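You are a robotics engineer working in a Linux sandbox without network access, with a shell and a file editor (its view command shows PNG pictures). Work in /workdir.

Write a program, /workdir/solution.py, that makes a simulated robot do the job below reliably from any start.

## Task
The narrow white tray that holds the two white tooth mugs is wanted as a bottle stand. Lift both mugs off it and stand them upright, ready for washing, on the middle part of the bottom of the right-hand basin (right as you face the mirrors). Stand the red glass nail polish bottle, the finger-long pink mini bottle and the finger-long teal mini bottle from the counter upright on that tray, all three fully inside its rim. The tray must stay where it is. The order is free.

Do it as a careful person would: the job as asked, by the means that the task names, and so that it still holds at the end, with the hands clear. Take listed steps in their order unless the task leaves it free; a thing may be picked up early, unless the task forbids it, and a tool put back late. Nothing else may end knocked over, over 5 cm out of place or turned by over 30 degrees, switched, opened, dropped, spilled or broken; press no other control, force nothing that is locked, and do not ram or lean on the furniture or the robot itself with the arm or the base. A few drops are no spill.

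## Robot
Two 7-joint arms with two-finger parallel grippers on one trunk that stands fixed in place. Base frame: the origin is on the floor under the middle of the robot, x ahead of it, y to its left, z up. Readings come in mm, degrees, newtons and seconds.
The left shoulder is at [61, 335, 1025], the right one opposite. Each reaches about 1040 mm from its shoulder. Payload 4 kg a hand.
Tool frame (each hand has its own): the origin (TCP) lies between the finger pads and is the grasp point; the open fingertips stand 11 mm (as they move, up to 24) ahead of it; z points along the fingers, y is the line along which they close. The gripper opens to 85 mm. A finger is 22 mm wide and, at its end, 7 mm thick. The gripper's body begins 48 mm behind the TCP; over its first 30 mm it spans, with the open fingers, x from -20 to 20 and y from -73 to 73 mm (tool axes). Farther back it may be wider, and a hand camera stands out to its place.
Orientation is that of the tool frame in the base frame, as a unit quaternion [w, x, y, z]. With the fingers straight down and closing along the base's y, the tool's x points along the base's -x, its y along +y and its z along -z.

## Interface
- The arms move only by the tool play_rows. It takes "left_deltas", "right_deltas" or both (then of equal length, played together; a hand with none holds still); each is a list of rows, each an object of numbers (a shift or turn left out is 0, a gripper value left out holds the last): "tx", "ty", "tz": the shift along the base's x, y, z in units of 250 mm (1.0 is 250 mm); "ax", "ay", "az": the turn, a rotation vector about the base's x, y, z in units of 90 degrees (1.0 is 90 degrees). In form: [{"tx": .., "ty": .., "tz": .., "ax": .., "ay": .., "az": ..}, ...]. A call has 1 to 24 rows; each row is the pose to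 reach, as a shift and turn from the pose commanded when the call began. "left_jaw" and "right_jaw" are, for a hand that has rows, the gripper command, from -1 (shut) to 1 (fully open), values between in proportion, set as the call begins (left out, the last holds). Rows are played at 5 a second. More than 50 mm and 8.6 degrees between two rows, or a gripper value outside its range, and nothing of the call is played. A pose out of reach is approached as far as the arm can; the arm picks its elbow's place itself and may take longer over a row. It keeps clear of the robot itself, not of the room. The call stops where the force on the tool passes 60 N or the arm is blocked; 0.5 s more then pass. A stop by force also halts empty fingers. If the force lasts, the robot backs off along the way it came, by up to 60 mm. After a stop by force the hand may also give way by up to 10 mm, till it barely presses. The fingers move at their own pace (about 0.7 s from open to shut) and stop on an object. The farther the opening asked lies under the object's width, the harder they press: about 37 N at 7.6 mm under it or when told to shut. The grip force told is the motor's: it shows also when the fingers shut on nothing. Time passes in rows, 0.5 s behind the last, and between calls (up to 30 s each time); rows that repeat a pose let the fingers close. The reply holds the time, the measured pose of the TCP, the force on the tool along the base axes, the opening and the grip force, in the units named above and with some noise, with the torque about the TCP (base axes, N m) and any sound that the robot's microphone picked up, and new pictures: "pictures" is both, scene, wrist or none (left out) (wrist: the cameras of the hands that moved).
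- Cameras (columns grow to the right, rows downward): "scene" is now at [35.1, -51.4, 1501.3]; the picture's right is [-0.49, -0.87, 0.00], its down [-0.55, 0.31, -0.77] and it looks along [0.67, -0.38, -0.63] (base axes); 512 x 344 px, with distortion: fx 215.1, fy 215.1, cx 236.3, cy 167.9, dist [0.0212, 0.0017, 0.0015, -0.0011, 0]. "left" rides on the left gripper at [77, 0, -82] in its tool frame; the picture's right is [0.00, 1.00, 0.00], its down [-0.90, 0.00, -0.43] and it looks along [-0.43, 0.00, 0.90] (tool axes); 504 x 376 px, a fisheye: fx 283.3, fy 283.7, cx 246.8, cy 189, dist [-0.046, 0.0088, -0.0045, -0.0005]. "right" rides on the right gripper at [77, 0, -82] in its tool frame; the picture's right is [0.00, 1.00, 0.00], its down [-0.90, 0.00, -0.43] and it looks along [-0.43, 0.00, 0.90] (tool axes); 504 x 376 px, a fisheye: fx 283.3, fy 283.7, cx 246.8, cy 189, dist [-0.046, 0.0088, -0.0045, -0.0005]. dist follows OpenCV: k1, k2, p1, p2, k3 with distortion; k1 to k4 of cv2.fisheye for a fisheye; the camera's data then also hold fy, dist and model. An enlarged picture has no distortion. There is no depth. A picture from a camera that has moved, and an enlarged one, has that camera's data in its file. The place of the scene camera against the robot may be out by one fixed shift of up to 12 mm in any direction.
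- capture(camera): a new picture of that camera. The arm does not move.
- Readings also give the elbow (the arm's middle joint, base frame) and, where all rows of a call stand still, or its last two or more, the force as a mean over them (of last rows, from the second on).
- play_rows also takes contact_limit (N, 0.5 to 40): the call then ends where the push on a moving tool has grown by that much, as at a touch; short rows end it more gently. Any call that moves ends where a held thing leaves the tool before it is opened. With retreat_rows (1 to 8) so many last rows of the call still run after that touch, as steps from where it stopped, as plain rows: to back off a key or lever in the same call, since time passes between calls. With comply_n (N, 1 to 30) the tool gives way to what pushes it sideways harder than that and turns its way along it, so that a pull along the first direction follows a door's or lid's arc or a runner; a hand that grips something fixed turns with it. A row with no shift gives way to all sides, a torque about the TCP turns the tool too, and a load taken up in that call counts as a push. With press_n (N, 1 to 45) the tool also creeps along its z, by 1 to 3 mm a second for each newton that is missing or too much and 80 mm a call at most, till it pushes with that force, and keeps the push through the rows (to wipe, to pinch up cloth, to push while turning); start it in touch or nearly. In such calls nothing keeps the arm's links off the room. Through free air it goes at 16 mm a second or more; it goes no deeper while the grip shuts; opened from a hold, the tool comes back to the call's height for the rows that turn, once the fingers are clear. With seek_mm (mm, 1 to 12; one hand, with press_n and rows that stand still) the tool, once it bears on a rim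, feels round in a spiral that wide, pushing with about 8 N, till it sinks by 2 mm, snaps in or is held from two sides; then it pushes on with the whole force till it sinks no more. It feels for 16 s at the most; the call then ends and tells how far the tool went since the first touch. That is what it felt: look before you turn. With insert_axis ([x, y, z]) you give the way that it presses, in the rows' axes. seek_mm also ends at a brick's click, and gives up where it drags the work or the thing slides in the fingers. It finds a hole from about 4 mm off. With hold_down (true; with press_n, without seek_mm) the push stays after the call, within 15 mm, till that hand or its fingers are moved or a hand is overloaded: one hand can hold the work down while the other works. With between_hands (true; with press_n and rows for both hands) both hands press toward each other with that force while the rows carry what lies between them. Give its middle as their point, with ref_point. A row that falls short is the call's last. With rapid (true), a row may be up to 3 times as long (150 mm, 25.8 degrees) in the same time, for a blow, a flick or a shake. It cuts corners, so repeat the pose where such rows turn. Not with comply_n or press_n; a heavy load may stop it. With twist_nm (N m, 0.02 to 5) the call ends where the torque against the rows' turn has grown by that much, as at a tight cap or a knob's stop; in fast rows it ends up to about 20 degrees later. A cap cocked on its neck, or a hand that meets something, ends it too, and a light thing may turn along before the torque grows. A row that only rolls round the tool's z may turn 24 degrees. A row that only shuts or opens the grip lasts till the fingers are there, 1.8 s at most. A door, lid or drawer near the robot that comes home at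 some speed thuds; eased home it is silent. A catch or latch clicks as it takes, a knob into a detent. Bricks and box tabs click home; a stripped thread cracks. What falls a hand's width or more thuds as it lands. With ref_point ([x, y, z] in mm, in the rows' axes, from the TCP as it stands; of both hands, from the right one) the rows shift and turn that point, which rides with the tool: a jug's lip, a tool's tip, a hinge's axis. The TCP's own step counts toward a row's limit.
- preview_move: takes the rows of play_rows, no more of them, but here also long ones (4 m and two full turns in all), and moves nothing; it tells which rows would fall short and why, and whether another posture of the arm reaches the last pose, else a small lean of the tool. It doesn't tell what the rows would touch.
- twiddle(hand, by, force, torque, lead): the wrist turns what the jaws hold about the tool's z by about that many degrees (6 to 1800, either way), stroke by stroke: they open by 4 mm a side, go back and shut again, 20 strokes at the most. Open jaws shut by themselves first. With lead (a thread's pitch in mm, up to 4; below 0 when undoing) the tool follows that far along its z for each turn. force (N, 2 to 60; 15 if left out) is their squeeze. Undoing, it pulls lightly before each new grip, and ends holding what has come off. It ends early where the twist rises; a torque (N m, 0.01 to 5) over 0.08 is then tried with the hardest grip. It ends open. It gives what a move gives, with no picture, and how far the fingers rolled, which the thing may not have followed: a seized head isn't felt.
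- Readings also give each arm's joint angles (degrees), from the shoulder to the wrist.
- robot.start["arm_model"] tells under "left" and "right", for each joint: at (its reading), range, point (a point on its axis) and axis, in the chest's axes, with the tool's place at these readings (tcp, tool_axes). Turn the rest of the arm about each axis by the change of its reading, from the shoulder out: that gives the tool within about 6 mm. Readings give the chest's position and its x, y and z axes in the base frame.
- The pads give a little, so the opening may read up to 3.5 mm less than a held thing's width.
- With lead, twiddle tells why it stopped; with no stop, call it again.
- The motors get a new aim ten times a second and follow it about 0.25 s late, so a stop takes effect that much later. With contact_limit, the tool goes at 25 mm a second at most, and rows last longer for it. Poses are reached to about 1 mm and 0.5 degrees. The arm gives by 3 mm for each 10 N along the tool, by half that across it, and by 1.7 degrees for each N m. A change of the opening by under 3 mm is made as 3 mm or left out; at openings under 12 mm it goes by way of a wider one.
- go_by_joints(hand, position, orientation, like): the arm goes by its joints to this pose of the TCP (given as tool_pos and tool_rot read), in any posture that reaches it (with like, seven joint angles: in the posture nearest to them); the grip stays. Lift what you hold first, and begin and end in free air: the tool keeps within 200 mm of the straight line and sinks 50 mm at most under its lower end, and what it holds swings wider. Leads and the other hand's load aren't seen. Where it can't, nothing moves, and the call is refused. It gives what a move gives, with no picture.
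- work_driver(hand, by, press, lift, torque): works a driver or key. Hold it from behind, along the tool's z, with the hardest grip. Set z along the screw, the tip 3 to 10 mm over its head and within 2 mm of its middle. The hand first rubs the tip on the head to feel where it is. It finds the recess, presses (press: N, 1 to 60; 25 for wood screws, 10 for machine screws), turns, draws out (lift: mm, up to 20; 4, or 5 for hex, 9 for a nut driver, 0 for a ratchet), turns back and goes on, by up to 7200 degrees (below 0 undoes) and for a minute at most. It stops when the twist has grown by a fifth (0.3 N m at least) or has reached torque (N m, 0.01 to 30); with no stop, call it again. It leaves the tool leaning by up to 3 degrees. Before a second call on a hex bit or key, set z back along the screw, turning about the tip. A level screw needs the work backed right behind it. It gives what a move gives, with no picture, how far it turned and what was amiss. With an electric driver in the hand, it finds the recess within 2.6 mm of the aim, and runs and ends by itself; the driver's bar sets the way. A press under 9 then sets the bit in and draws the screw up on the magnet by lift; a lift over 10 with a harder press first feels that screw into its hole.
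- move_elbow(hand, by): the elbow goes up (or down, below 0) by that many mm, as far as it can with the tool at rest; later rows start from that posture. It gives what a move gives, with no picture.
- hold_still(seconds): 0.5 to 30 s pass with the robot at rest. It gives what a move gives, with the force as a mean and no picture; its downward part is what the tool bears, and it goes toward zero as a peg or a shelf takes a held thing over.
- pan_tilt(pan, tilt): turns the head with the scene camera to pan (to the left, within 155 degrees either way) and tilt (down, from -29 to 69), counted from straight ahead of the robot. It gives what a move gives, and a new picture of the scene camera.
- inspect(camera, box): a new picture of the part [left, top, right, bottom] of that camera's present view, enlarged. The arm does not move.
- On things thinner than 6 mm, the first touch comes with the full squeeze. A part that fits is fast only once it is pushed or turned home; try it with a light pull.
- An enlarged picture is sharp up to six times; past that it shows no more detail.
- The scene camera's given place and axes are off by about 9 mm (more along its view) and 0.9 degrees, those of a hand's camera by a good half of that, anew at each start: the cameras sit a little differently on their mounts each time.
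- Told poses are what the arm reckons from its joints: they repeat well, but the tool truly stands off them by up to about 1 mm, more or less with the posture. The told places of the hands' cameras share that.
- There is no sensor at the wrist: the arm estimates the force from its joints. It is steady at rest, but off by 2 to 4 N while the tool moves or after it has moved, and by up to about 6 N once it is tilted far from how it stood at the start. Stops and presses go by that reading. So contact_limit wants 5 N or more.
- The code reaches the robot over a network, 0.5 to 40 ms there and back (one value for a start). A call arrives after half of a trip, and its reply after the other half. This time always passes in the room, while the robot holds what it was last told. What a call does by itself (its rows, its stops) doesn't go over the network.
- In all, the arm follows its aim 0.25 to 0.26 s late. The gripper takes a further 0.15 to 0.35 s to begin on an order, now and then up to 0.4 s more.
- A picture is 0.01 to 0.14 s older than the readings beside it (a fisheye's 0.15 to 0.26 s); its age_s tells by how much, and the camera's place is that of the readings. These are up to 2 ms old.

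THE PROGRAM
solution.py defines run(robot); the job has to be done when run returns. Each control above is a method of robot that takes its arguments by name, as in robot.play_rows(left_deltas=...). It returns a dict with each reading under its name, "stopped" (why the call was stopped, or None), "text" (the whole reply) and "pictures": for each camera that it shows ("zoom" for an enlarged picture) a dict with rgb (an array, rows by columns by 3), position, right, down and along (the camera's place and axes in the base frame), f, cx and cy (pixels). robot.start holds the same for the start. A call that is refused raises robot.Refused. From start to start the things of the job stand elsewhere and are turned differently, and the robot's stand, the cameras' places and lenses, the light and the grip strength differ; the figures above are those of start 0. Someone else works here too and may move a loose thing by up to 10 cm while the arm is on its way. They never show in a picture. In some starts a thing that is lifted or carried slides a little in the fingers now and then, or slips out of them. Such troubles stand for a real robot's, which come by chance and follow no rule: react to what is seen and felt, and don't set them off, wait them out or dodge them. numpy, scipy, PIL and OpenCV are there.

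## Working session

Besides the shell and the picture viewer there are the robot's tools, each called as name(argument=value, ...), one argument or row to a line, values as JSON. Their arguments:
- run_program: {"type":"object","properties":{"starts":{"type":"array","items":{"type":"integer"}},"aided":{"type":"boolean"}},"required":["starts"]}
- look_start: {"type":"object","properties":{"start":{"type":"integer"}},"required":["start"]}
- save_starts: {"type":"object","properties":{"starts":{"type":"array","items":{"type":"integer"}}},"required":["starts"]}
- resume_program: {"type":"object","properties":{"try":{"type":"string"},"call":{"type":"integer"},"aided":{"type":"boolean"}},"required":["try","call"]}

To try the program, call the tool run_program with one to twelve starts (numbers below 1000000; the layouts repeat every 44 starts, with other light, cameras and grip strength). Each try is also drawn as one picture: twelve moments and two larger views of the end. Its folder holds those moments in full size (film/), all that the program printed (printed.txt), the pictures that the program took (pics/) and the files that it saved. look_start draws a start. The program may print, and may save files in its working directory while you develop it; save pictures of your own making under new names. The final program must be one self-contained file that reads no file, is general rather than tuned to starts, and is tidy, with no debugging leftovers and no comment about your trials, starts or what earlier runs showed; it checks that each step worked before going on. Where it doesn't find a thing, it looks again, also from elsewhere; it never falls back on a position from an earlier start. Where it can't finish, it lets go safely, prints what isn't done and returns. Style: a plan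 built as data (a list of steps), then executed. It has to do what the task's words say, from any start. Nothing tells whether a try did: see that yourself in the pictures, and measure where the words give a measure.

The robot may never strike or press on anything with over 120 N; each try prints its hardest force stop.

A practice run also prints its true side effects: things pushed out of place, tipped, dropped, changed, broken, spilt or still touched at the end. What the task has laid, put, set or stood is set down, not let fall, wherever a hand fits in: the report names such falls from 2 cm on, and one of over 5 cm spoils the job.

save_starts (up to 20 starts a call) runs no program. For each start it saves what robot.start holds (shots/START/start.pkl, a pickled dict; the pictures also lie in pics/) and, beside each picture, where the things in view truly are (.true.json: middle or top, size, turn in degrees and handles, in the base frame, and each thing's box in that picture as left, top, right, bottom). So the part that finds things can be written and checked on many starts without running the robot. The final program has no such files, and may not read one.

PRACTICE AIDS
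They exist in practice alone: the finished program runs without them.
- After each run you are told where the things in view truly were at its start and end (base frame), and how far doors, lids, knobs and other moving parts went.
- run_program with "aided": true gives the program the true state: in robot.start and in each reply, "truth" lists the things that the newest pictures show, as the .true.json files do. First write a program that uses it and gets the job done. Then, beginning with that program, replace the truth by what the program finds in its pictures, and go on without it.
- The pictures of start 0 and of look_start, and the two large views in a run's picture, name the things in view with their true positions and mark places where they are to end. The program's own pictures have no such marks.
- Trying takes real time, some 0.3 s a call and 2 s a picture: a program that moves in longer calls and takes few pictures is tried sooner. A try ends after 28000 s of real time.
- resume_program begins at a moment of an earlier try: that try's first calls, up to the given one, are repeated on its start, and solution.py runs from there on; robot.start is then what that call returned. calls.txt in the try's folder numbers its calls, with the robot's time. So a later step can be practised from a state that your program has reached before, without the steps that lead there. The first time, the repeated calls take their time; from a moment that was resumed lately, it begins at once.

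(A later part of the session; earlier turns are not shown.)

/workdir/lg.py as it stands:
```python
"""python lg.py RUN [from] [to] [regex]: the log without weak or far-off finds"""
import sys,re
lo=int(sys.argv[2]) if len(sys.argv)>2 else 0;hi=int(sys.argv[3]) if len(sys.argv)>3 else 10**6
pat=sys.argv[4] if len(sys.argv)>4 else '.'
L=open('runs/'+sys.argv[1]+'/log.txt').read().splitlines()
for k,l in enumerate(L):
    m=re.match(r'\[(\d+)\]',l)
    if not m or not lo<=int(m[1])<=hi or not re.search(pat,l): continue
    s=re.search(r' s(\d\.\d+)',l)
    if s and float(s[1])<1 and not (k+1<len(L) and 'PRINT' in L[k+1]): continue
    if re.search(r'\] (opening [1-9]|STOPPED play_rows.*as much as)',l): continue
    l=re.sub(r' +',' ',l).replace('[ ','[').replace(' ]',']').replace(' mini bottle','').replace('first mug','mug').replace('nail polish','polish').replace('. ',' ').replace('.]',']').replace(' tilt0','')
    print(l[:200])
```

run_program(
  starts=[71,72,73,74,75,76,78,79,80,82,84,85],
  aided=true,
)

```text
start 71: the program ran to its end; ended at 441 s after 243 calls; force stops 0; side effects: none; picture: runs/031_start71/film.png
truly, at the start (base frame, mm): tooth mug middle [786.0, -60.0, 967.0], turned 123.0 degrees; far basin top [612.0, -215.0, 827.0], turned 180.0 degrees; tooth mug middle [842.0, -24.0, 967.0], turned 123.0 degrees; nail polish middle [653.0, -695.0, 848.0], turned 106.0 degrees; mug tray middle [815.0, -41.0, 931.0], turned 123.0 degrees; mini body lotion bottle middle [622.0, -568.0, 859.0], turned -126.0 degrees; mug tray top [815.0, -41.0, 929.0], turned 123.0 degrees; mini shampoo bottle middle [549.0, -615.0, 859.0], turned 44.0 degrees; far basin pop-up plug middle [650.0, -215.0, 843.0], slid to -9.0 (shut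 -9.0, open 3.0); far tap lever middle [801.0, -220.0, 1051.0], turned to -0.0 degrees (shut 0.0, open 25.0); near basin pop-up plug middle [650.0, 475.0, 843.0], slid to -9.0 (shut -9.0, open 3.0); near tap lever middle [801.0, 471.0, 1051.0], turned to -0.0 degrees (shut 0.0, open 25.0)
truly, at the end (base frame, mm): tooth mug middle [646.0, -324.0, 864.0], turned 47.0 degrees; far basin top [612.0, -215.0, 827.0], turned 180.0 degrees; tooth mug middle [631.0, -112.0, 864.0], turned 139.0 degrees; nail polish middle [816.0, -32.0, 964.0], turned 110.0 degrees; mug tray middle [815.0, -41.0, 931.0], turned 123.0 degrees; mini body lotion bottle middle [860.0, -24.0, 975.0], turned -166.0 degrees; mug tray top [815.0, -41.0, 929.0], turned 123.0 degrees; mini shampoo bottle middle [784.0, -74.0, 975.0], turned 17.0 degrees
truly, parts that move: far basin pop-up plug slides from -9 (shut) to 3 (open) mm: -9 at the start, -9 to -9 on the way, -9 at the end; far tap lever turns from 0 (shut) to 25 (open) degrees: -0 at the start, -0 to -0 on the way, -0 at the end; near basin pop-up plug slides from -9 (shut) to 3 (open) mm: -9 at the start, -9 to -9 on the way, -9 at the end; near tap lever turns from 0 (shut) to 25 (open) degrees: -0 at the start, -0 to -0 on the way, -0 at the end; hair dryer button slides from 0 (shut) to 2 (open) mm: -0 at the start, -0 to -0 on the way, -0 at the end; bathroom cleaner trigger turns from 0 (shut) to 20 (open) degrees: -0 at the start, -0 to -0 on the way, -0 at the end; mirror door turns from 0 (shut) to 100 (open) degrees: 0 at the start, 0 to 0 on the way, 0 at the end
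[243] Everything is in place.
calls 243 real 542s

start 72: the program ran to its end; ended at 455 s after 247 calls; force stops 0; side effects: none; picture: runs/031_start72/film.png
truly, at the start (base frame, mm): tooth mug middle [894.0, -60.0, 967.0], turned 180.0 degrees; far basin top [662.0, -215.0, 827.0], turned 180.0 degrees; tooth mug middle [894.0, 7.0, 967.0], turned 180.0 degrees; nail polish middle [648.0, -752.0, 848.0], turned -75.0 degrees; mug tray middle [894.0, -25.0, 931.0], turned 180.0 degrees; mini body lotion bottle middle [740.0, -660.0, 859.0], turned 68.0 degrees; mug tray top [894.0, -25.0, 929.0], turned 180.0 degrees; mini shampoo bottle middle [631.0, -536.0, 859.0], turned -79.0 degrees
truly, at the end (base frame, mm): tooth mug middle [698.0, -329.0, 864.0], turned 89.0 degrees; far basin top [662.0, -215.0, 827.0], turned 180.0 degrees; tooth mug middle [676.0, -112.0, 864.0], turned -147.0 degrees; nail polish middle [905.0, -23.0, 964.0], turned -57.0 degrees; mug tray middle [894.0, -25.0, 931.0], turned 180.0 degrees; mini body lotion bottle middle [887.0, 20.0, 975.0], turned 119.0 degrees; mug tray top [894.0, -25.0, 929.0], turned 180.0 degrees; mini shampoo bottle middle [888.0, -71.0, 975.0], turned -119.0 degrees
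truly, parts that move: far tap lever turns from 0 (shut) to 25 (open) degrees: -0 at the start, -0 to -0 on the way, -0 at the end; far basin pop-up plug slides from -9 (shut) to 3 (open) mm: -9 at the start, -9 to -9 on the way, -9 at the end; mirror door turns from 0 (shut) to 100 (open) degrees: 0 at the start, 0 to 0 on the way, 0 at the end; near tap lever turns from 0 (shut) to 25 (open) degrees: -0 at the start, -0 to -0 on the way, -0 at the end; hair dryer button slides from 0 (shut) to 2 (open) mm: -0 at the start, -0 to -0 on the way, -0 at the end
[247] Everything is in place.
calls 247 real 546s

start 73: the program ran to its end; ended at 375 s after 211 calls; force stops 0; side effects: none; picture: runs/031_start73/film.png
truly, at the start (base frame, mm): tooth mug middle [831.0, -43.0, 967.0], turned -28.0 degrees; far basin top [612.0, -215.0, 827.0], turned -180.0 degrees; tooth mug middle [800.0, -102.0, 967.0], turned -28.0 degrees; nail polish middle [719.0, -579.0, 848.0], turned 60.0 degrees; mug tray middle [815.0, -74.0, 931.0], turned -28.0 degrees; mini body lotion bottle middle [567.0, -553.0, 859.0], turned 7.0 degrees; mug tray top [815.0, -74.0, 929.0], turned -28.0 degrees; mini shampoo bottle middle [680.0, -522.0, 859.0], turned 119.0 degrees; cleaning rag middle [602.0, 130.0, 825.0], its own corners [[690.0, 152.0, 816.0], [532.0, 148.0, 816.0], [534.0, 97.0, 816.0], [684.0, 111.0, 816.0]], 53% lying open; far basin pop-up plug middle [650.0, -215.0, 843.0], slid to -9.0 (shut -9.0, open 3.0); far tap lever middle [801.0, -220.0, 1051.0], turned to -0.0 degrees (shut 0.0, open 25.0); hand towel middle [859.0, 59.0, 1220.0], its own corners [[890.0, 100.0, 982.0], [838.0, -42.0, 996.0], [897.0, 144.0, 1235.0], [761.0, 94.0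, 1240.0]], 8% lying open
truly, at the end (base frame, mm): tooth mug middle [589.0, -259.0, 864.0], turned -145.0 degrees; far basin top [612.0, -215.0, 827.0], turned -180.0 degrees; tooth mug middle [644.0, -322.0, 864.0], turned -91.0 degrees; nail polish middle [829.0, -32.0, 964.0], turned 62.0 degrees; mug tray middle [815.0, -74.0, 931.0], turned -28.0 degrees; mini body lotion bottle middle [823.0, -78.0, 975.0], turned -41.0 degrees; mug tray top [815.0, -74.0, 929.0], turned -28.0 degrees; mini shampoo bottle middle [783.0, -110.0, 975.0], turned 66.0 degrees
truly, parts that move: far basin pop-up plug slides from -9 (shut) to 3 (open) mm: -9 at the start, -9 to -9 on the way, -9 at the end; far tap lever turns from 0 (shut) to 25 (open) degrees: -0 at the start, -0 to -0 on the way, -0 at the end; mirror door turns from 0 (shut) to 100 (open) degrees: 0 at the start, 0 to 0 on the way, 0 at the end; hair dryer button slides from 0 (shut) to 2 (open) mm: -0 at the start, -0 to -0 on the way, -0 at the end; near tap lever turns from 0 (shut) to 25 (open) degrees: -0 at the start, -0 to -0 on the way, -0 at the end
[211] Everything is in place.
calls 211 real 457s

start 74: the program ran to its end; ended at 445 s after 250 calls; force stops 0; side effects: none; picture: runs/031_start74/film.png
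truly, at the start (base frame, mm): tooth mug middle [881.0, 21.0, 967.0], turned -153.0 degrees; far basin top [662.0, -165.0, 827.0], turned 180.0 degrees; tooth mug middle [850.0, 80.0, 967.0], turned -153.0 degrees; nail polish middle [605.0, -611.0, 848.0], turned 88.0 degrees; mug tray middle [865.0, 52.0, 931.0], turned -153.0 degrees; mini body lotion bottle middle [739.0, -687.0, 859.0], turned 64.0 degrees; mug tray top [865.0, 52.0, 929.0], turned -153.0 degrees; mini shampoo bottle middle [707.0, -618.0, 859.0], turned 32.0 degrees
truly, at the end (base frame, mm): tooth mug middle [637.0, -210.0, 864.0], turned 119.0 degrees; far basin top [662.0, -165.0, 827.0], turned 180.0 degrees; tooth mug middle [691.0, -273.0, 864.0], turned -157.0 degrees; nail polish middle [880.0, 11.0, 964.0], turned 71.0 degrees; mug tray middle [859.0, 48.0, 931.0], turned -156.0 degrees; mini body lotion bottle middle [868.0, 51.0, 975.0], turned 143.0 degrees; mug tray top [859.0, 48.0, 929.0], turned -156.0 degrees; mini shampoo bottle middle [829.0, 86.0, 975.0], turned 86.0 degrees
truly, parts that move: far tap lever turns from 0 (shut) to 25 (open) degrees: -0 at the start, -0 to -0 on the way, -0 at the end; far basin pop-up plug slides from -9 (shut) to 3 (open) mm: -9 at the start, -9 to -9 on the way, -9 at the end; mirror door turns from 0 (shut) to 100 (open) degrees: 0 at the start, 0 to 0 on the way, 0 at the end; hair dryer button slides from 0 (shut) to 2 (open) mm: -0 at the start, -0 to -0 on the way, -0 at the end; near tap lever turns from 0 (shut) to 25 (open) degrees: -0 at the start, -0 to -0 on the way, -0 at the end; near basin pop-up plug slides from -9 (shut) to 3 (open) mm: -9 at the start, -9 to -9 on the way, -9 at the end
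[143] the pink mini bottle has slipped out of the fingers
[250] Everything is in place.
calls 250 real 550s

start 75: the program ran to its end; ended at 402 s after 215 calls; force stops 0; side effects: none; picture: runs/031_start75/film.png
truly, at the start (base frame, mm): tooth mug middle [834.0, -50.0, 967.0], turned -177.0 degrees; far basin top [612.0, -215.0, 827.0], turned 180.0 degrees; tooth mug middle [830.0, 17.0, 967.0], turned -177.0 degrees; nail polish middle [581.0, -573.0, 848.0], turned 147.0 degrees; mug tray middle [832.0, -15.0, 931.0], turned -177.0 degrees; mini body lotion bottle middle [570.0, -716.0, 859.0], turned -97.0 degrees; mug tray top [832.0, -15.0, 929.0], turned -177.0 degrees; mini shampoo bottle middle [759.0, -596.0, 859.0], turned -179.0 degrees; near basin pop-up plug middle [650.0, 475.0, 843.0], slid to -9.0 (shut -9.0, open 3.0); near tap lever middle [801.0, 471.0, 1051.0], turned to -0.0 degrees (shut 0.0, open 25.0)
truly, at the end (base frame, mm): tooth mug middle [647.0, -325.0, 864.0], turned 106.0 degrees; far basin top [612.0, -215.0, 827.0], turned 180.0 degrees; tooth mug middle [588.0, -263.0, 864.0], turned 78.0 degrees; nail polish middle [826.0, -57.0, 964.0], turned 120.0 degrees; mug tray middle [832.0, -15.0, 931.0], turned -177.0 degrees; mini body lotion bottle middle [816.0, 29.0, 975.0], turned -6.0 degrees; mug tray top [832.0, -15.0, 929.0], turned -177.0 degrees; mini shampoo bottle middle [836.0, -19.0, 975.0], turned -178.0 degrees
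truly, parts that move: near basin pop-up plug slides from -9 (shut) to 3 (open) mm: -9 at the start, -9 to -9 on the way, -9 at the end; near tap lever turns from 0 (shut) to 25 (open) degrees: -0 at the start, -0 to -0 on the way, -0 at the end; far tap lever turns from 0 (shut) to 25 (open) degrees: -0 at the start, -0 to -0 on the way, -0 at the end; far basin pop-up plug slides from -9 (shut) to 3 (open) mm: -9 at the start, -9 to -9 on the way, -9 at the end; hair dryer button slides from 0 (shut) to 2 (open) mm: -0 at the start, -0 to -0 on the way, -0 at the end; mirror door turns from 0 (shut) to 100 (open) degrees: 0 at the start, 0 to 0 on the way, 0 at the end
[215] Everything is in place.
calls 215 real 506s

start 76: the program ran to its end; ended at 382 s after 221 calls; force stops 0; side effects: none; picture: runs/031_start76/film.png
truly, at the start (base frame, mm): tooth mug middle [632.0, 635.0, 967.0], turned -138.0 degrees; far basin top [549.0, 387.0, 827.0], turned -135.0 degrees; tooth mug middle [587.0, 685.0, 967.0], turned -138.0 degrees; nail polish middle [931.0, 100.0, 848.0], turned -63.0 degrees; mug tray middle [609.0, 661.0, 931.0], turned -138.0 degrees; mini body lotion bottle middle [733.0, 94.0, 859.0], turned -49.0 degrees; mug tray top [609.0, 661.0, 929.0], turned -138.0 degrees; mini shampoo bottle middle [858.0, 14.0, 859.0], turned 144.0 degrees; cleaning rag middle [298.0, 623.0, 825.0], its own corners [[345.0, 701.0, 816.0], [236.0, 587.0, 816.0], [273.0, 552.0, 816.0], [369.0, 668.0, 816.0]], 53% lying open; hand towel middle [531.0, 755.0, 1220.0], its own corners [[523.0, 806.0, 982.0], [587.0, 672.0, 995.0], [497.0, 843.0, 1235.0], [436.0, 711.0, 1240.0]], 8% lying open; far tap lever middle [687.0, 517.0,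 1051.0], turned to -0.0 degrees (shut 0.0, open 25.0); far basin pop-up plug middle [576.0, 414.0, 843.0], slid to -9.0 (shut -9.0, open 3.0)
truly, at the end (base frame, mm): tooth mug middle [648.0, 327.0, 864.0], turned -179.0 degrees; far basin top [549.0, 387.0, 827.0], turned -135.0 degrees; tooth mug middle [565.0, 330.0, 864.0], turned 72.0 degrees; nail polish middle [602.0, 656.0, 964.0], turned -15.0 degrees; mug tray middle [609.0, 661.0, 931.0], turned -138.0 degrees; mini body lotion bottle middle [584.0, 700.0, 975.0], turned -20.0 degrees; mug tray top [609.0, 661.0, 929.0], turned -138.0 degrees; mini shampoo bottle middle [645.0, 633.0, 975.0], turned -147.0 degrees; big flush button middle [283.0, -632.0, 1044.0], slid to -0.0 (shut 0.0, open 5.0); near tap lever middle [198.0, 1006.0, 1051.0], turned to -0.0 degrees (shut 0.0, open 25.0); near basin pop-up plug middle [88.0, 902.0, 843.0], slid to -9.0 (shut -9.0, open 3.0); small flush button middle [169.0, -632.0, 1044.0], slid to -0.0 (shut 0.0, open 5.0); toilet roll middle [448.0, -575.0, 794.0], turned 0.0 degrees; cleaning rag middle [298.0, 623.0, 825.0], its own corners [[345.0, 701.0, 816.0], [236.0, 587.0, 816.0], [273.0, 552.0, 816.0], [369.0, 668.0, 816.0]], 53% lying open
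truly, parts that move: far tap lever turns from 0 (shut) to 25 (open) degrees: -0 at the start, -0 to -0 on the way, -0 at the end; far basin pop-up plug slides from -9 (shut) to 3 (open) mm: -9 at the start, -9 to -9 on the way, -9 at the end; near basin pop-up plug slides from -9 (shut) to 3 (open) mm: -9 at the start, -9 to -9 on the way, -9 at the end; near tap lever turns from 0 (shut) to 25 (open) degrees: -0 at the start, -0 to -0 on the way, -0 at the end; hand soap pump slides from 0 (shut) to 13 (open) mm: -0 at the start, -0 to -0 on the way, -0 at the end; hair dryer button slides from 0 (shut) to 2 (open) mm: -0 at the start, -0 to -0 on the way, -0 at the end; big flush button slides from 0 (shut) to 5 (open) mm: -0 at the start, -0 to -0 on the way, -0 at the end; small flush button slides from 0 (shut) to 5 (open) mm: -0 at the start, -0 to -0 on the way, -0 at the end
[221] Everything is in place.
calls 221 real 480s

start 78: the program ran to its end; ended at 471 s after 255 calls; force stops 0; side effects: none; picture: runs/031_start78/film.png
truly, at the start (base frame, mm): tooth mug middle [796.0, 84.0, 967.0], turned 15.0 degrees; far basin top [612.0, -165.0, 827.0], turned 180.0 degrees; tooth mug middle [813.0, 19.0, 967.0], turned 15.0 degrees; nail polish middle [575.0, -698.0, 848.0], turned 151.0 degrees; mug tray middle [805.0, 50.0, 931.0], turned 15.0 degrees; mini body lotion bottle middle [587.0, -530.0, 859.0], turned -119.0 degrees; mug tray top [805.0, 50.0, 929.0], turned 15.0 degrees; mini shampoo bottle middle [647.0, -638.0, 859.0], turned -174.0 degrees; near basin pop-up plug middle [650.0, 525.0, 843.0], slid to -9.0 (shut -9.0, open 3.0); near tap lever middle [801.0, 521.0, 1051.0], turned to -0.0 degrees (shut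 0.0, open 25.0)
truly, at the end (base frame, mm): tooth mug middle [644.0, -270.0, 864.0], turned -11.0 degrees; far basin top [612.0, -165.0, 827.0], turned 180.0 degrees; tooth mug middle [587.0, -211.0, 864.0], turned -75.0 degrees; nail polish middle [809.0, 6.0, 964.0], turned -88.0 degrees; mug tray middle [805.0, 50.0, 931.0], turned 15.0 degrees; mini body lotion bottle middle [812.0, 52.0, 975.0], turned -125.0 degrees; mug tray top [805.0, 50.0, 929.0], turned 15.0 degrees; mini shampoo bottle middle [779.0, 92.0, 975.0], turned -81.0 degrees
truly, parts that move: near basin pop-up plug slides from -9 (shut) to 3 (open) mm: -9 at the start, -9 to -9 on the way, -9 at the end; near tap lever turns from 0 (shut) to 25 (open) degrees: -0 at the start, -0 to -0 on the way, -0 at the end; far tap lever turns from 0 (shut) to 25 (open) degrees: -0 at the start, -0 to -0 on the way, -0 at the end; far basin pop-up plug slides from -9 (shut) to 3 (open) mm: -9 at the start, -9 to -9 on the way, -9 at the end; mirror door turns from 0 (shut) to 100 (open) degrees: 0 at the start, 0 to 0 on the way, 0 at the end; hair dryer button slides from 0 (shut) to 2 (open) mm: -0 at the start, -0 to -0 on the way, -0 at the end
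[187] the nail polish has slipped out of the fingers
[255] Everything is in place.
calls 255 real 514s

start 79: the program ran to its end; ended at 344 s after 209 calls; force stops 0; side effects: none; picture: runs/031_start79/film.png
truly, at the start (base frame, mm): tooth mug middle [832.0, -21.0, 967.0], turned 3.0 degrees; far basin top [662.0, -165.0, 827.0], turned 180.0 degrees; tooth mug middle [836.0, -88.0, 967.0], turned 3.0 degrees; nail polish middle [591.0, -597.0, 848.0], turned -173.0 degrees; mug tray middle [834.0, -56.0, 931.0], turned 3.0 degrees; mini body lotion bottle middle [798.0, -663.0, 859.0], turned -134.0 degrees; mug tray top [834.0, -56.0, 929.0], turned 3.0 degrees; mini shampoo bottle middle [755.0, -532.0, 859.0], turned -146.0 degrees; near basin pop-up plug middle [700.0, 525.0, 843.0], slid to -9.0 (shut -9.0, open 3.0)
truly, at the end (base frame, mm): tooth mug middle [695.0, -270.0, 864.0], turned -28.0 degrees; far basin top [662.0, -165.0, 827.0], turned 180.0 degrees; tooth mug middle [638.0, -208.0, 864.0], turned -68.0 degrees; nail polish middle [823.0, -14.0, 964.0], turned -60.0 degrees; mug tray middle [834.0, -56.0, 931.0], turned 3.0 degrees; mini body lotion bottle middle [826.0, -102.0, 975.0], turned -132.0 degrees; mug tray top [834.0, -56.0, 929.0], turned 3.0 degrees; mini shampoo bottle middle [841.0, -56.0, 975.0], turned -153.0 degrees
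truly, parts that move: near basin pop-up plug slides from -9 (shut) to 3 (open) mm: -9 at the start, -9 to -9 on the way, -9 at the end; far tap lever turns from 0 (shut) to 25 (open) degrees: -0 at the start, -0 to -0 on the way, -0 at the end; far basin pop-up plug slides from -9 (shut) to 3 (open) mm: -9 at the start, -9 to -9 on the way, -9 at the end; mirror door turns from 0 (shut) to 100 (open) degrees: 0 at the start, 0 to 0 on the way, 0 at the end; hair dryer button slides from 0 (shut) to 2 (open) mm: -0 at the start, -0 to -0 on the way, -0 at the end; near tap lever turns from 0 (shut) to 25 (open) degrees: -0 at the start, -0 to -0 on the way, -0 at the end
[209] Everything is in place.
calls 209 real 362s

start 80: the program ran to its end; ended at 379 s after 209 calls; force stops 0; side effects: none; picture: runs/031_start80/film.png
truly, at the start (base frame, mm): tooth mug middle [831.0, 217.0, 967.0], turned -19.0 degrees; far basin top [612.0, 35.0, 827.0], turned 180.0 degrees; tooth mug middle [810.0, 153.0, 967.0], turned -19.0 degrees; nail polish middle [552.0, -428.0, 848.0], turned -148.0 degrees; mug tray middle [820.0, 184.0, 931.0], turned -19.0 degrees; mini body lotion bottle middle [713.0, -462.0, 859.0], turned -153.0 degrees; mug tray top [820.0, 184.0, 929.0], turned -19.0 degrees; mini shampoo bottle middle [694.0, -368.0, 859.0], turned -145.0 degrees; cleaning rag middle [602.0, 380.0, 825.0], its own corners [[690.0, 401.0, 816.0], [532.0, 398.0, 816.0], [534.0, 347.0, 816.0], [684.0, 361.0, 816.0]], 53% lying open
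truly, at the end (base frame, mm): tooth mug middle [584.0, -9.0, 864.0], turned -135.0 degrees; far basin top [612.0, 35.0, 827.0], turned 180.0 degrees; tooth mug middle [642.0, -73.0, 864.0], turned -47.0 degrees; nail polish middle [843.0, 223.0, 964.0], turned -76.0 degrees; mug tray middle [820.0, 184.0, 931.0], turned -19.0 degrees; mini body lotion bottle middle [816.0, 135.0, 975.0], turned -176.0 degrees; mug tray top [820.0, 184.0, 929.0], turned -19.0 degrees; mini shampoo bottle middle [811.0, 187.0, 975.0], turned -104.0 degrees
truly, parts that move: far tap lever turns from 0 (shut) to 25 (open) degrees: -0 at the start, -0 to -0 on the way, -0 at the end; far basin pop-up plug slides from -9 (shut) to 3 (open) mm: -9 at the start, -9 to -9 on the way, -9 at the end; mirror door turns from 0 (shut) to 100 (open) degrees: 0 at the start, 0 to 0 on the way, 0 at the end; hair dryer button slides from 0 (shut) to 2 (open) mm: -0 at the start, -0 to -0 on the way, -0 at the end; vacuum button slides from 0 (shut) to 2 (open) mm: -0 at the start, -0 to -0 on the way, -0 at the end
[209] Everything is in place.
calls 209 real 450s

start 82: the program ran to its end; ended at 409 s after 219 calls; force stops 0; side effects: none; picture: runs/031_start82/film.png
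truly, at the start (base frame, mm): tooth mug middle [857.0, -48.0, 967.0], turned -87.0 degrees; far basin top [612.0, -165.0, 827.0], turned 180.0 degrees; tooth mug middle [790.0, -52.0, 967.0], turned -87.0 degrees; nail polish middle [648.0, -701.0, 848.0], turned -20.0 degrees; mug tray middle [822.0, -50.0, 931.0], turned -87.0 degrees; mini body lotion bottle middle [699.0, -664.0, 859.0], turned -139.0 degrees; mug tray top [822.0, -50.0, 929.0], turned -87.0 degrees; mini shampoo bottle middle [727.0, -585.0, 859.0], turned 42.0 degrees; near basin pop-up plug middle [650.0, 525.0, 843.0], slid to -9.0 (shut -9.0, open 3.0); near tap lever middle [801.0, 521.0, 1051.0], turned to -0.0 degrees (shut 0.0, open 25.0); hand soap dispenser middle [822.0, 697.0, 992.0], turned -30.0 degrees; soap tray middle [822.0, 722.0, 931.0], turned 180.0 degrees; far basin pop-up plug middle [650.0, -165.0, 843.0], slid to -9.0 (shut -9.0, open 3.0); cleaning rag middle [602.0, 180.0, 825.0], its own corners [[690.0, 201.0, 816.0], [532.0, 198.0, 816.0], [534.0, 147.0, 816.0], [684.0, 161.0, 816.0]], 53% lying open
truly, at the end (base frame, mm): tooth mug middle [585.0, -209.0, 864.0], turned -174.0 degrees; far basin top [612.0, -165.0, 827.0], turned 180.0 degrees; tooth mug middle [641.0, -272.0, 864.0], turned -117.0 degrees; nail polish middle [869.0, -54.0, 964.0], turned 12.0 degrees; mug tray middle [822.0, -50.0, 931.0], turned -87.0 degrees; mini body lotion bottle middle [824.0, -40.0, 975.0], turned -169.0 degrees; mug tray top [822.0, -50.0, 929.0], turned -87.0 degrees; mini shampoo bottle middle [778.0, -63.0, 975.0], turned 138.0 degrees
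truly, parts that move: near basin pop-up plug slides from -9 (shut) to 3 (open) mm: -9 at the start, -9 to -9 on the way, -9 at the end; near tap lever turns from 0 (shut) to 25 (open) degrees: -0 at the start, -0 to -0 on the way, -0 at the end; far basin pop-up plug slides from -9 (shut) to 3 (open) mm: -9 at the start, -9 to -9 on the way, -9 at the end; far tap lever turns from 0 (shut) to 25 (open) degrees: -0 at the start, -0 to -0 on the way, -0 at the end; mirror door turns from 0 (shut) to 100 (open) degrees: 0 at the start, 0 to 0 on the way, 0 at the end; hair dryer button slides from 0 (shut) to 2 (open) mm: -0 at the start, -0 to -0 on the way, -0 at the end
[219] Everything is in place.
calls 219 real 449s

start 84: the program ran to its end; ended at 519 s after 293 calls; force stops 0; side effects: none; picture: runs/031_start84/film.png
truly, at the start (base frame, mm): tooth mug middle [946.0, 173.0, 967.0], turned -39.0 degrees; far basin top [712.0, -65.0, 827.0], turned 180.0 degrees; tooth mug middle [904.0, 121.0, 967.0], turned -38.0 degrees; mug tray middle [923.0, 145.0, 931.0], turned -38.0 degrees; mini body lotion bottle middle [634.0, -383.0, 859.0], turned -8.0 degrees; mug tray top [923.0, 145.0, 929.0], turned -38.0 degrees; mini shampoo bottle middle [715.0, -553.0, 859.0], turned 122.0 degrees; near basin pop-up plug middle [750.0, 625.0, 843.0], slid to -9.0 (shut -9.0, open 3.0)
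truly, at the end (base frame, mm): tooth mug middle [688.0, -107.0, 864.0], turned -107.0 degrees; far basin top [712.0, -65.0, 827.0], turned 180.0 degrees; tooth mug middle [746.0, -170.0, 864.0], turned -65.0 degrees; nail polish middle [928.0, 141.0, 964.0], turned -134.0 degrees; mug tray middle [923.0, 145.0, 931.0], turned -38.0 degrees; mini body lotion bottle middle [943.0, 186.0, 975.0], turned 54.0 degrees; mug tray top [923.0, 145.0, 929.0], turned -38.0 degrees; mini shampoo bottle middle [885.0, 115.0, 975.0], turned 114.0 degrees
truly, parts that move: near basin pop-up plug slides from -9 (shut) to 3 (open) mm: -9 at the start, -9 to -9 on the way, -9 at the end; far basin pop-up plug slides from -9 (shut) to 3 (open) mm: -9 at the start, -9 to -9 on the way, -9 at the end; far tap lever turns from 0 (shut) to 25 (open) degrees: -0 at the start, -0 to -0 on the way, -0 at the end; near tap lever turns from 0 (shut) to 25 (open) degrees: -0 at the start, -0 to -0 on the way, -0 at the end; hair dryer button slides from 0 (shut) to 2 (open) mm: -0 at the start, -0 to -0 on the way, -0 at the end; mirror door turns from 0 (shut) to 100 (open) degrees: 0 at the start, 0 to 0 on the way, 0 at the end
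[293] Everything is in place.
calls 293 real 604s

start 85: the program ran to its end; ended at 406 s after 222 calls; force stops 0; side effects: none; picture: runs/031_start85/film.png
truly, at the start (base frame, mm): tooth mug middle [797.0, 70.0, 967.0], turned 22.0 degrees; far basin top [612.0, -165.0, 827.0], turned 180.0 degrees; tooth mug middle [822.0, 8.0, 967.0], turned 22.0 degrees; nail polish middle [675.0, -595.0, 848.0], turned -134.0 degrees; mug tray middle [810.0, 38.0, 931.0], turned 22.0 degrees; mini body lotion bottle middle [629.0, -503.0, 859.0], turned 144.0 degrees; mug tray top [810.0, 38.0, 929.0], turned 22.0 degrees; mini shampoo bottle middle [620.0, -659.0, 859.0], turned -1.0 degrees; near basin pop-up plug middle [650.0, 525.0, 843.0], slid to -9.0 (shut -9.0, open 3.0); near tap lever middle [801.0, 521.0, 1051.0], turned to -0.0 degrees (shut 0.0, open 25.0); hand soap pump middle [818.0, 689.0, 1081.0], slid to -0.0 (shut 0.0, open 13.0); hand soap dispenser middle [822.0, 697.0, 992.0], turned -30.0 degrees; soap tray middle [822.0, 722.0, 931.0], turned 180.0 degrees; far basin pop-up plug middle [650.0, -165.0, 843.0], slid to -9.0 (shut -9.0, open 3.0); far tap lever middle [801.0, -170.0, 1051.0], turned to -0.0 degrees (shut 0.0, open 25.0)
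truly, at the end (base frame, mm): tooth mug middle [642.0, -273.0, 864.0], turned 30.0 degrees; far basin top [612.0, -165.0, 827.0], turned 180.0 degrees; tooth mug middle [591.0, -212.0, 864.0], turned -89.0 degrees; nail polish middle [819.0, 43.0, 964.0], turned -101.0 degrees; mug tray middle [810.0, 38.0, 931.0], turned 22.0 degrees; mini body lotion bottle middle [781.0, 76.0, 975.0], turned 127.0 degrees; mug tray top [810.0, 38.0, 929.0], turned 22.0 degrees; mini shampoo bottle middle [816.0, -6.0, 975.0], turned -8.0 degrees
truly, parts that move: near basin pop-up plug slides from -9 (shut) to 3 (open) mm: -9 at the start, -9 to -9 on the way, -9 at the end; near tap lever turns from 0 (shut) to 25 (open) degrees: -0 at the start, -0 to -0 on the way, -0 at the end; hand soap pump slides from 0 (shut) to 13 (open) mm: -0 at the start, -0 to -0 on the way, -0 at the end; far basin pop-up plug slides from -9 (shut) to 3 (open) mm: -9 at the start, -9 to -9 on the way, -9 at the end; far tap lever turns from 0 (shut) to 25 (open) degrees: -0 at the start, -0 to -0 on the way, -0 at the end; mirror door turns from 0 (shut) to 100 (open) degrees: 0 at the start, 0 to 0 on the way, 0 at the end; hair dryer button slides from 0 (shut) to 2 (open) mm: -0 at the start, -0 to -0 on the way, -0 at the end
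[222] Everything is in place.
calls 222 real 513s
```

```bash
cd /workdir && python summ.py 031; grep -c REFUSED runs/031*/log.txt | grep -v ':0'; python lg.py 031_start74 17 100 | cut -c1-200; python lg.py 031_start74 135 165 | cut -c1-200;  python lg.py 031_start78 180 205 | cut -c1-200
```

```text
031_start71 margins [10, 10, 10] mugs [[34, -109], [19, 103]] [] slides [('174', '5.7 0.2 4.2'), ('177', '5.7 0.4 4.2'), ('182', ' 5.9 -0.7  3.8')]
031_start72 margins [6, 12, 11] mugs [[36, -114], [14, 103]] [] slides [('43', '-2.8  3.  17.7'), ('47', '-3.3  3.6 17.7'), ('51', '-3.3  3.8 17.3')]
031_start73 margins [10, 12, 9] mugs [[-23, -44], [32, -107]] [] slides []
031_start74 margins [11, 12, 8] mugs [[-25, -45], [29, -108]] ['68:mug tray moved 7', '149:otion bottle moved 7'] slides [('35', '15.5 -0.3 25.7'), ('39', '15.5 -0.6 25.9'), ('43', '15.5 -0.6 25.6')]
031_start75 margins [9, 7, 17] mugs [[35, -110], [-24, -48]] [] slides []
031_start76 margins [9, 11, 12] mugs [[28, -112], [-29, -52]] [] slides []
031_start78 margins [10, 14, 6] mugs [[32, -105], [-25, -46]] ['192:nail polish moved 59'] slides []
031_start79 margins [9, 11, 14] mugs [[33, -105], [-24, -43]] [] slides []
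031_start80 margins [8, 8, 12] mugs [[-28, -44], [30, -108]] [] slides []
031_start82 margins [7, 11, 10] mugs [[-27, -44], [29, -107]] [] slides [('153', '-4.5  0.3  4.9'), ('158', '-4.1  0.   4.3')]
031_start84 margins [11, 12, 9] mugs [[-24, -42], [34, -105]] [] slides []
031_start85 margins [7, 8, 10] mugs [[30, -108], [-21, -47]] [] slides []
runs/031_start76/log.txt:1
[17] stand polish [-60.9 -445.7 813] e0.59 c0.78 s1.59 ERR [0.6 -1 0]
[17] stand pink [73.5 -522.3 813] e0.65 c0.95 s1.82 ERR [1.4 -0.9 0]
[17] stand teal [41.5 -453 813] e0.67 c0.83 s1.74 ERR [1 -0.7 0]
[17] SURVEY 24s {'first ': [191.0, 247.0, 929.0, 0], 'second': [221.0, 187.0, 929.0, 0], 'nail p': [-61.0, -446.0, 813.0, 0], 'pink m': [74.0, -522.0, 813.0, 0], 'teal m': [41.0, -453.0, 813.0, 0]}
[17] PLAN 75s [('first ', 30.0, -108.0), ('second', -26.0, -45.0), ('nail p', 43.0, 7.0), ('pink m', 0.0, 0.0), ('teal m', -46.0, -10.0)]
[18] route left 2.7s [[-24.0, 302.0, 1054.0], [114.0, 339.0, 1032.0]]
[20] TAKE mug left sur0 t38u h-50 c9.1 at[190.7 247 981] empty[-38, 46, 26, -77, 92, 51] loaded[0, 0, 22, -74, 88, 71]
[22] stand mug [223.1 176 929] e0.45 c0.24 s1.25 ERR [5.5 -9.9 -0.5]
[22] stand mug [223.5 175.4 929] e0.45 c0.24 s1.25 ERR [5.9 -10.5 -0.5]
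[24] stand mug [188 245 929] e0.66 c0.93 s1.84 ERR [1.1 -0.1 -0.5]
[27] stand mug [187.6 245.3 929] e0.65 c0.93 s1.81 ERR [0.7 0.3 -0.5]
[29] opening 0.00 -> 56.90 F [-0.3 -0.4 3.4] [187.8 244.8 981.6]
[31] imprint 387 TRUE shift [0.2 -0.7 -0.8] tilt 0
[35] held mug n387 shift [13.7 0 27.7] swivel -2.8 q0 0 w57.1 TRUE shift [15.5 -0.3 25.7] tilt 3 (est 2.8)
[39] held mug n387 shift [13.7 0 27.7] swivel -2.8 q0 0 w57.1 TRUE shift [15.5 -0.6 25.9] tilt 1 (est 0.3)
[43] held mug n387 shift [13.7 0 27.7] swivel -2.8 q0 0 w57.1 TRUE shift [15.5 -0.6 25.6] tilt 1 (est 0.1)
[43] LEAVE mug [30 -108 827] left sur0 t35u h-50 c1.1 at[27.4 -104.9 910.1] empty[-24, 29, 53, -48, 57, 106] loaded[0, 0, 22, -46, 55, 124]
[46] glide stopped in row 12 (left h [0.2 -0.7 5.9] F [0 -0.7 1.3] [34 69 -39 30 -142 -52 -4]
[51] stand mug [28.2 -107.8 827] e0.64 c0.93 s1.76 ERR [2 -0.6 0.5]
[53] TAKE second mug left sur2 t46o h-20 c10.5 at[212.9 189.6 967.3] empty[-44, 16, 45, -134, 16, 65] loaded[0, 0, 22, -122, -26, 72]
[56] stand mug [216.8 184.8 929] e0.71 c0.93 s1.96 ERR [-0.7 -1.1 -0.5]
[59] stand mug [217 186.1 929] e0.51 c0.70 s1.41 ERR [-0.5 0.2 -0.5]
[59] in sight 0.00 score 1.41 blended ERR [-0.4 0.1 -0.5]
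[61] opening 0.00 -> 56.40 F [-1.2 -0.5 0] [209.5 189.2 967.3]
[63] imprint 324 TRUE shift [0.7 0.4 0.1] tilt 0
[65] glide it was held back by 3 mm [-0.4 -0.1 -1.8] F [0.3 -1 1.1] [32 55 29 51 -38 34 19]
[68] held second mug n324 shift [-13.3 0 14.3] swivel 0.4 q0 0 w55.9 TRUE shift [-13.4 0.5 14.5] tilt 2 (est 0.6)
[72] held second mug n324 shift [-13.3 0 14.3] swivel 0.4 q0 0 w55.9 TRUE shift [-12.8 0.4 13.8] tilt 2 (est 0.2)
[73] stand mug [26.2 -105.7 827] e0.60 c0.86 s1.67 ERR [0.1 1.5 0.5]
[77] held second mug n324 shift [-13.3 0 14.3] swivel 0.4 q0 0 w55.9 TRUE shift [-13.3 0.5 13.8] tilt 2 (est 0.1)
[77] LEAVE second mug [-26 -45 827] left sur2 t46o h-100 c6.3 at[-24.4 -36.1 884.9] empty[8, 46, 46, 16, 91, 91] loaded[0, 0, 60, 11, 63, 123]
[80] glide stopped in row 12 (left h [-0.1 -0.4 6.8] F [0.8 -1.3 0.6] [23 68 -13 38 -35 64 86]
[85] stand mug [-27.7 -43.9 827] e0.65 c0.91 s1.81 ERR [-0.2 -0 0.5]
[90] tray [194.6 213.3 929] -66.89 0.68 ERR [-1.1 0.3 0] yaw -0.6
[93] TAKE polish right sur0 t54o h60 c1.4 at[-60.9 -445.7 878] empty[-26, -46, 38, -116, -46, 58] loaded[0, 0, 60, 0, 0, 130]
[95] stand pink [73.6 -521.5 813] e0.60 c0.98 s1.76 ERR [1.5 -0.1 0]
[95] stand teal [43.2 -451.5 813] e0.77 c0.96 s2.01 ERR [2.8 0.7 0]
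[97] stand polish [-62.9 -446.2 813] e0.74 c0.83 s1.86 ERR [-1.4 -1.4 0]
[100] stand polish [-60.7 -444 813] e0.60 c0.86 s1.66 ERR [0.8 0.8 0]
[137] stand pink [72.5 -522.5 813] e0.44 c0.54 s1.15 ERR [0.4 -1.1 0]
[137] in sight 0.47 score 1.15 blended ERR [0.5 -1.3 0]
[139] opening 0.00 -> 23.30 F [2.1 0.4 1.8] [67 -507.3 908.7]
[141] imprint 356 TRUE shift [1.2 0.3 -1.2] tilt 0
[142] STOPPED play_rows stopped in row 3 (right hand): the held thing left the tool; the commanded pose is now the measured one
[143] PRINT the pink has slipped out of the fingers
[153] stand mug [27.7 -105.5 827] e0.75 c0.90 s2.08 ERR [1.5 1.7 0.5]
[153] stand mug [-26.4 -43.4 827] e0.83 c0.93 s2.30 ERR [1.2 0.5 0.5]
[153] stand polish [218.1 177.2 929] e0.71 c0.91 s1.88 ERR [1.6 1.3 0]
[159] stand teal [41.7 -453.4 813] e0.70 c0.86 s1.82 ERR [1.3 -1.1 0]
[159] stand teal [41.8 -453.4 813] e0.69 c0.85 s1.79 ERR [1.3 -1.2 0]
[159] stand pink [66.8 -519.7 813] e0.69 c0.96 s1.89 ERR [0.7 -1.3 0]
[163] stand polish [216.1 176.4 929] e0.67 c0.90 s1.81 ERR [-0.5 0.5 0]
[163] tray [195.4 213.1 929] -66.63 0.64 ERR [-0.3 0.1 0] yaw -0.3
[163] SURVEY 24s {'first ': [28.0, -106.0, 827.0, 0], 'second': [-27.0, -44.0, 827.0, 0], 'nail p': [215.0, 177.0, 929.0, 0], 'teal m': [42.0, -453.0, 813.0, 0], 'pink m': [67.0, -520.0, 813.0, 0]}
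[163] PLAN 3s [('pink m', 0.0, 10.0), ('teal m', -46.0, -10.0)]
[180] stand polish [-44.6 -538.2 813] e0.60 c0.90 s1.70 ERR [-0.1 -3.4 0]
[182] opening 0.00 -> 14.10 F [-2.1 -3.4 0.6] [-44.4 -536.8 877.8]
[184] imprint 357 TRUE shift [0.8 -0.4 -0.8] tilt 0
[186] STOPPED play_rows stopped in row 5 (right hand): the held thing left the tool; the commanded pose is now the measured one
[187] PRINT the polish has slipped out of the fingers
[196] stand mug [31.7 -104.1 827] e0.69 c0.85 s1.92 ERR [1.9 3.7 0.5]
[196] stand mug [-24.5 -44.8 827] e0.78 c0.93 s2.16 ERR [2 3.3 0.5]
[196] stand pink [204.8 219.2 929] e0.52 c0.96 s1.62 ERR [3.1 7.1 0]
[196] stand pink [205 219.3 929] e0.52 c0.97 s1.62 ERR [3.2 7.1 0]
[196] in sight 0.88 score 1.62 blended ERR [-2.4 2.6 0]
[196] stand teal [171.4 259.3 929] e0.64 c0.96 s1.81 ERR [2.2 6.7 0]
[202] stand polish [-39.8 -473.5 813] e0.59 c0.76 s1.57 ERR [0.9 2.5 0]
[202] stand polish [-39.9 -473.5 813] e0.54 c0.77 s1.49 ERR [0.9 2.4 0]
```

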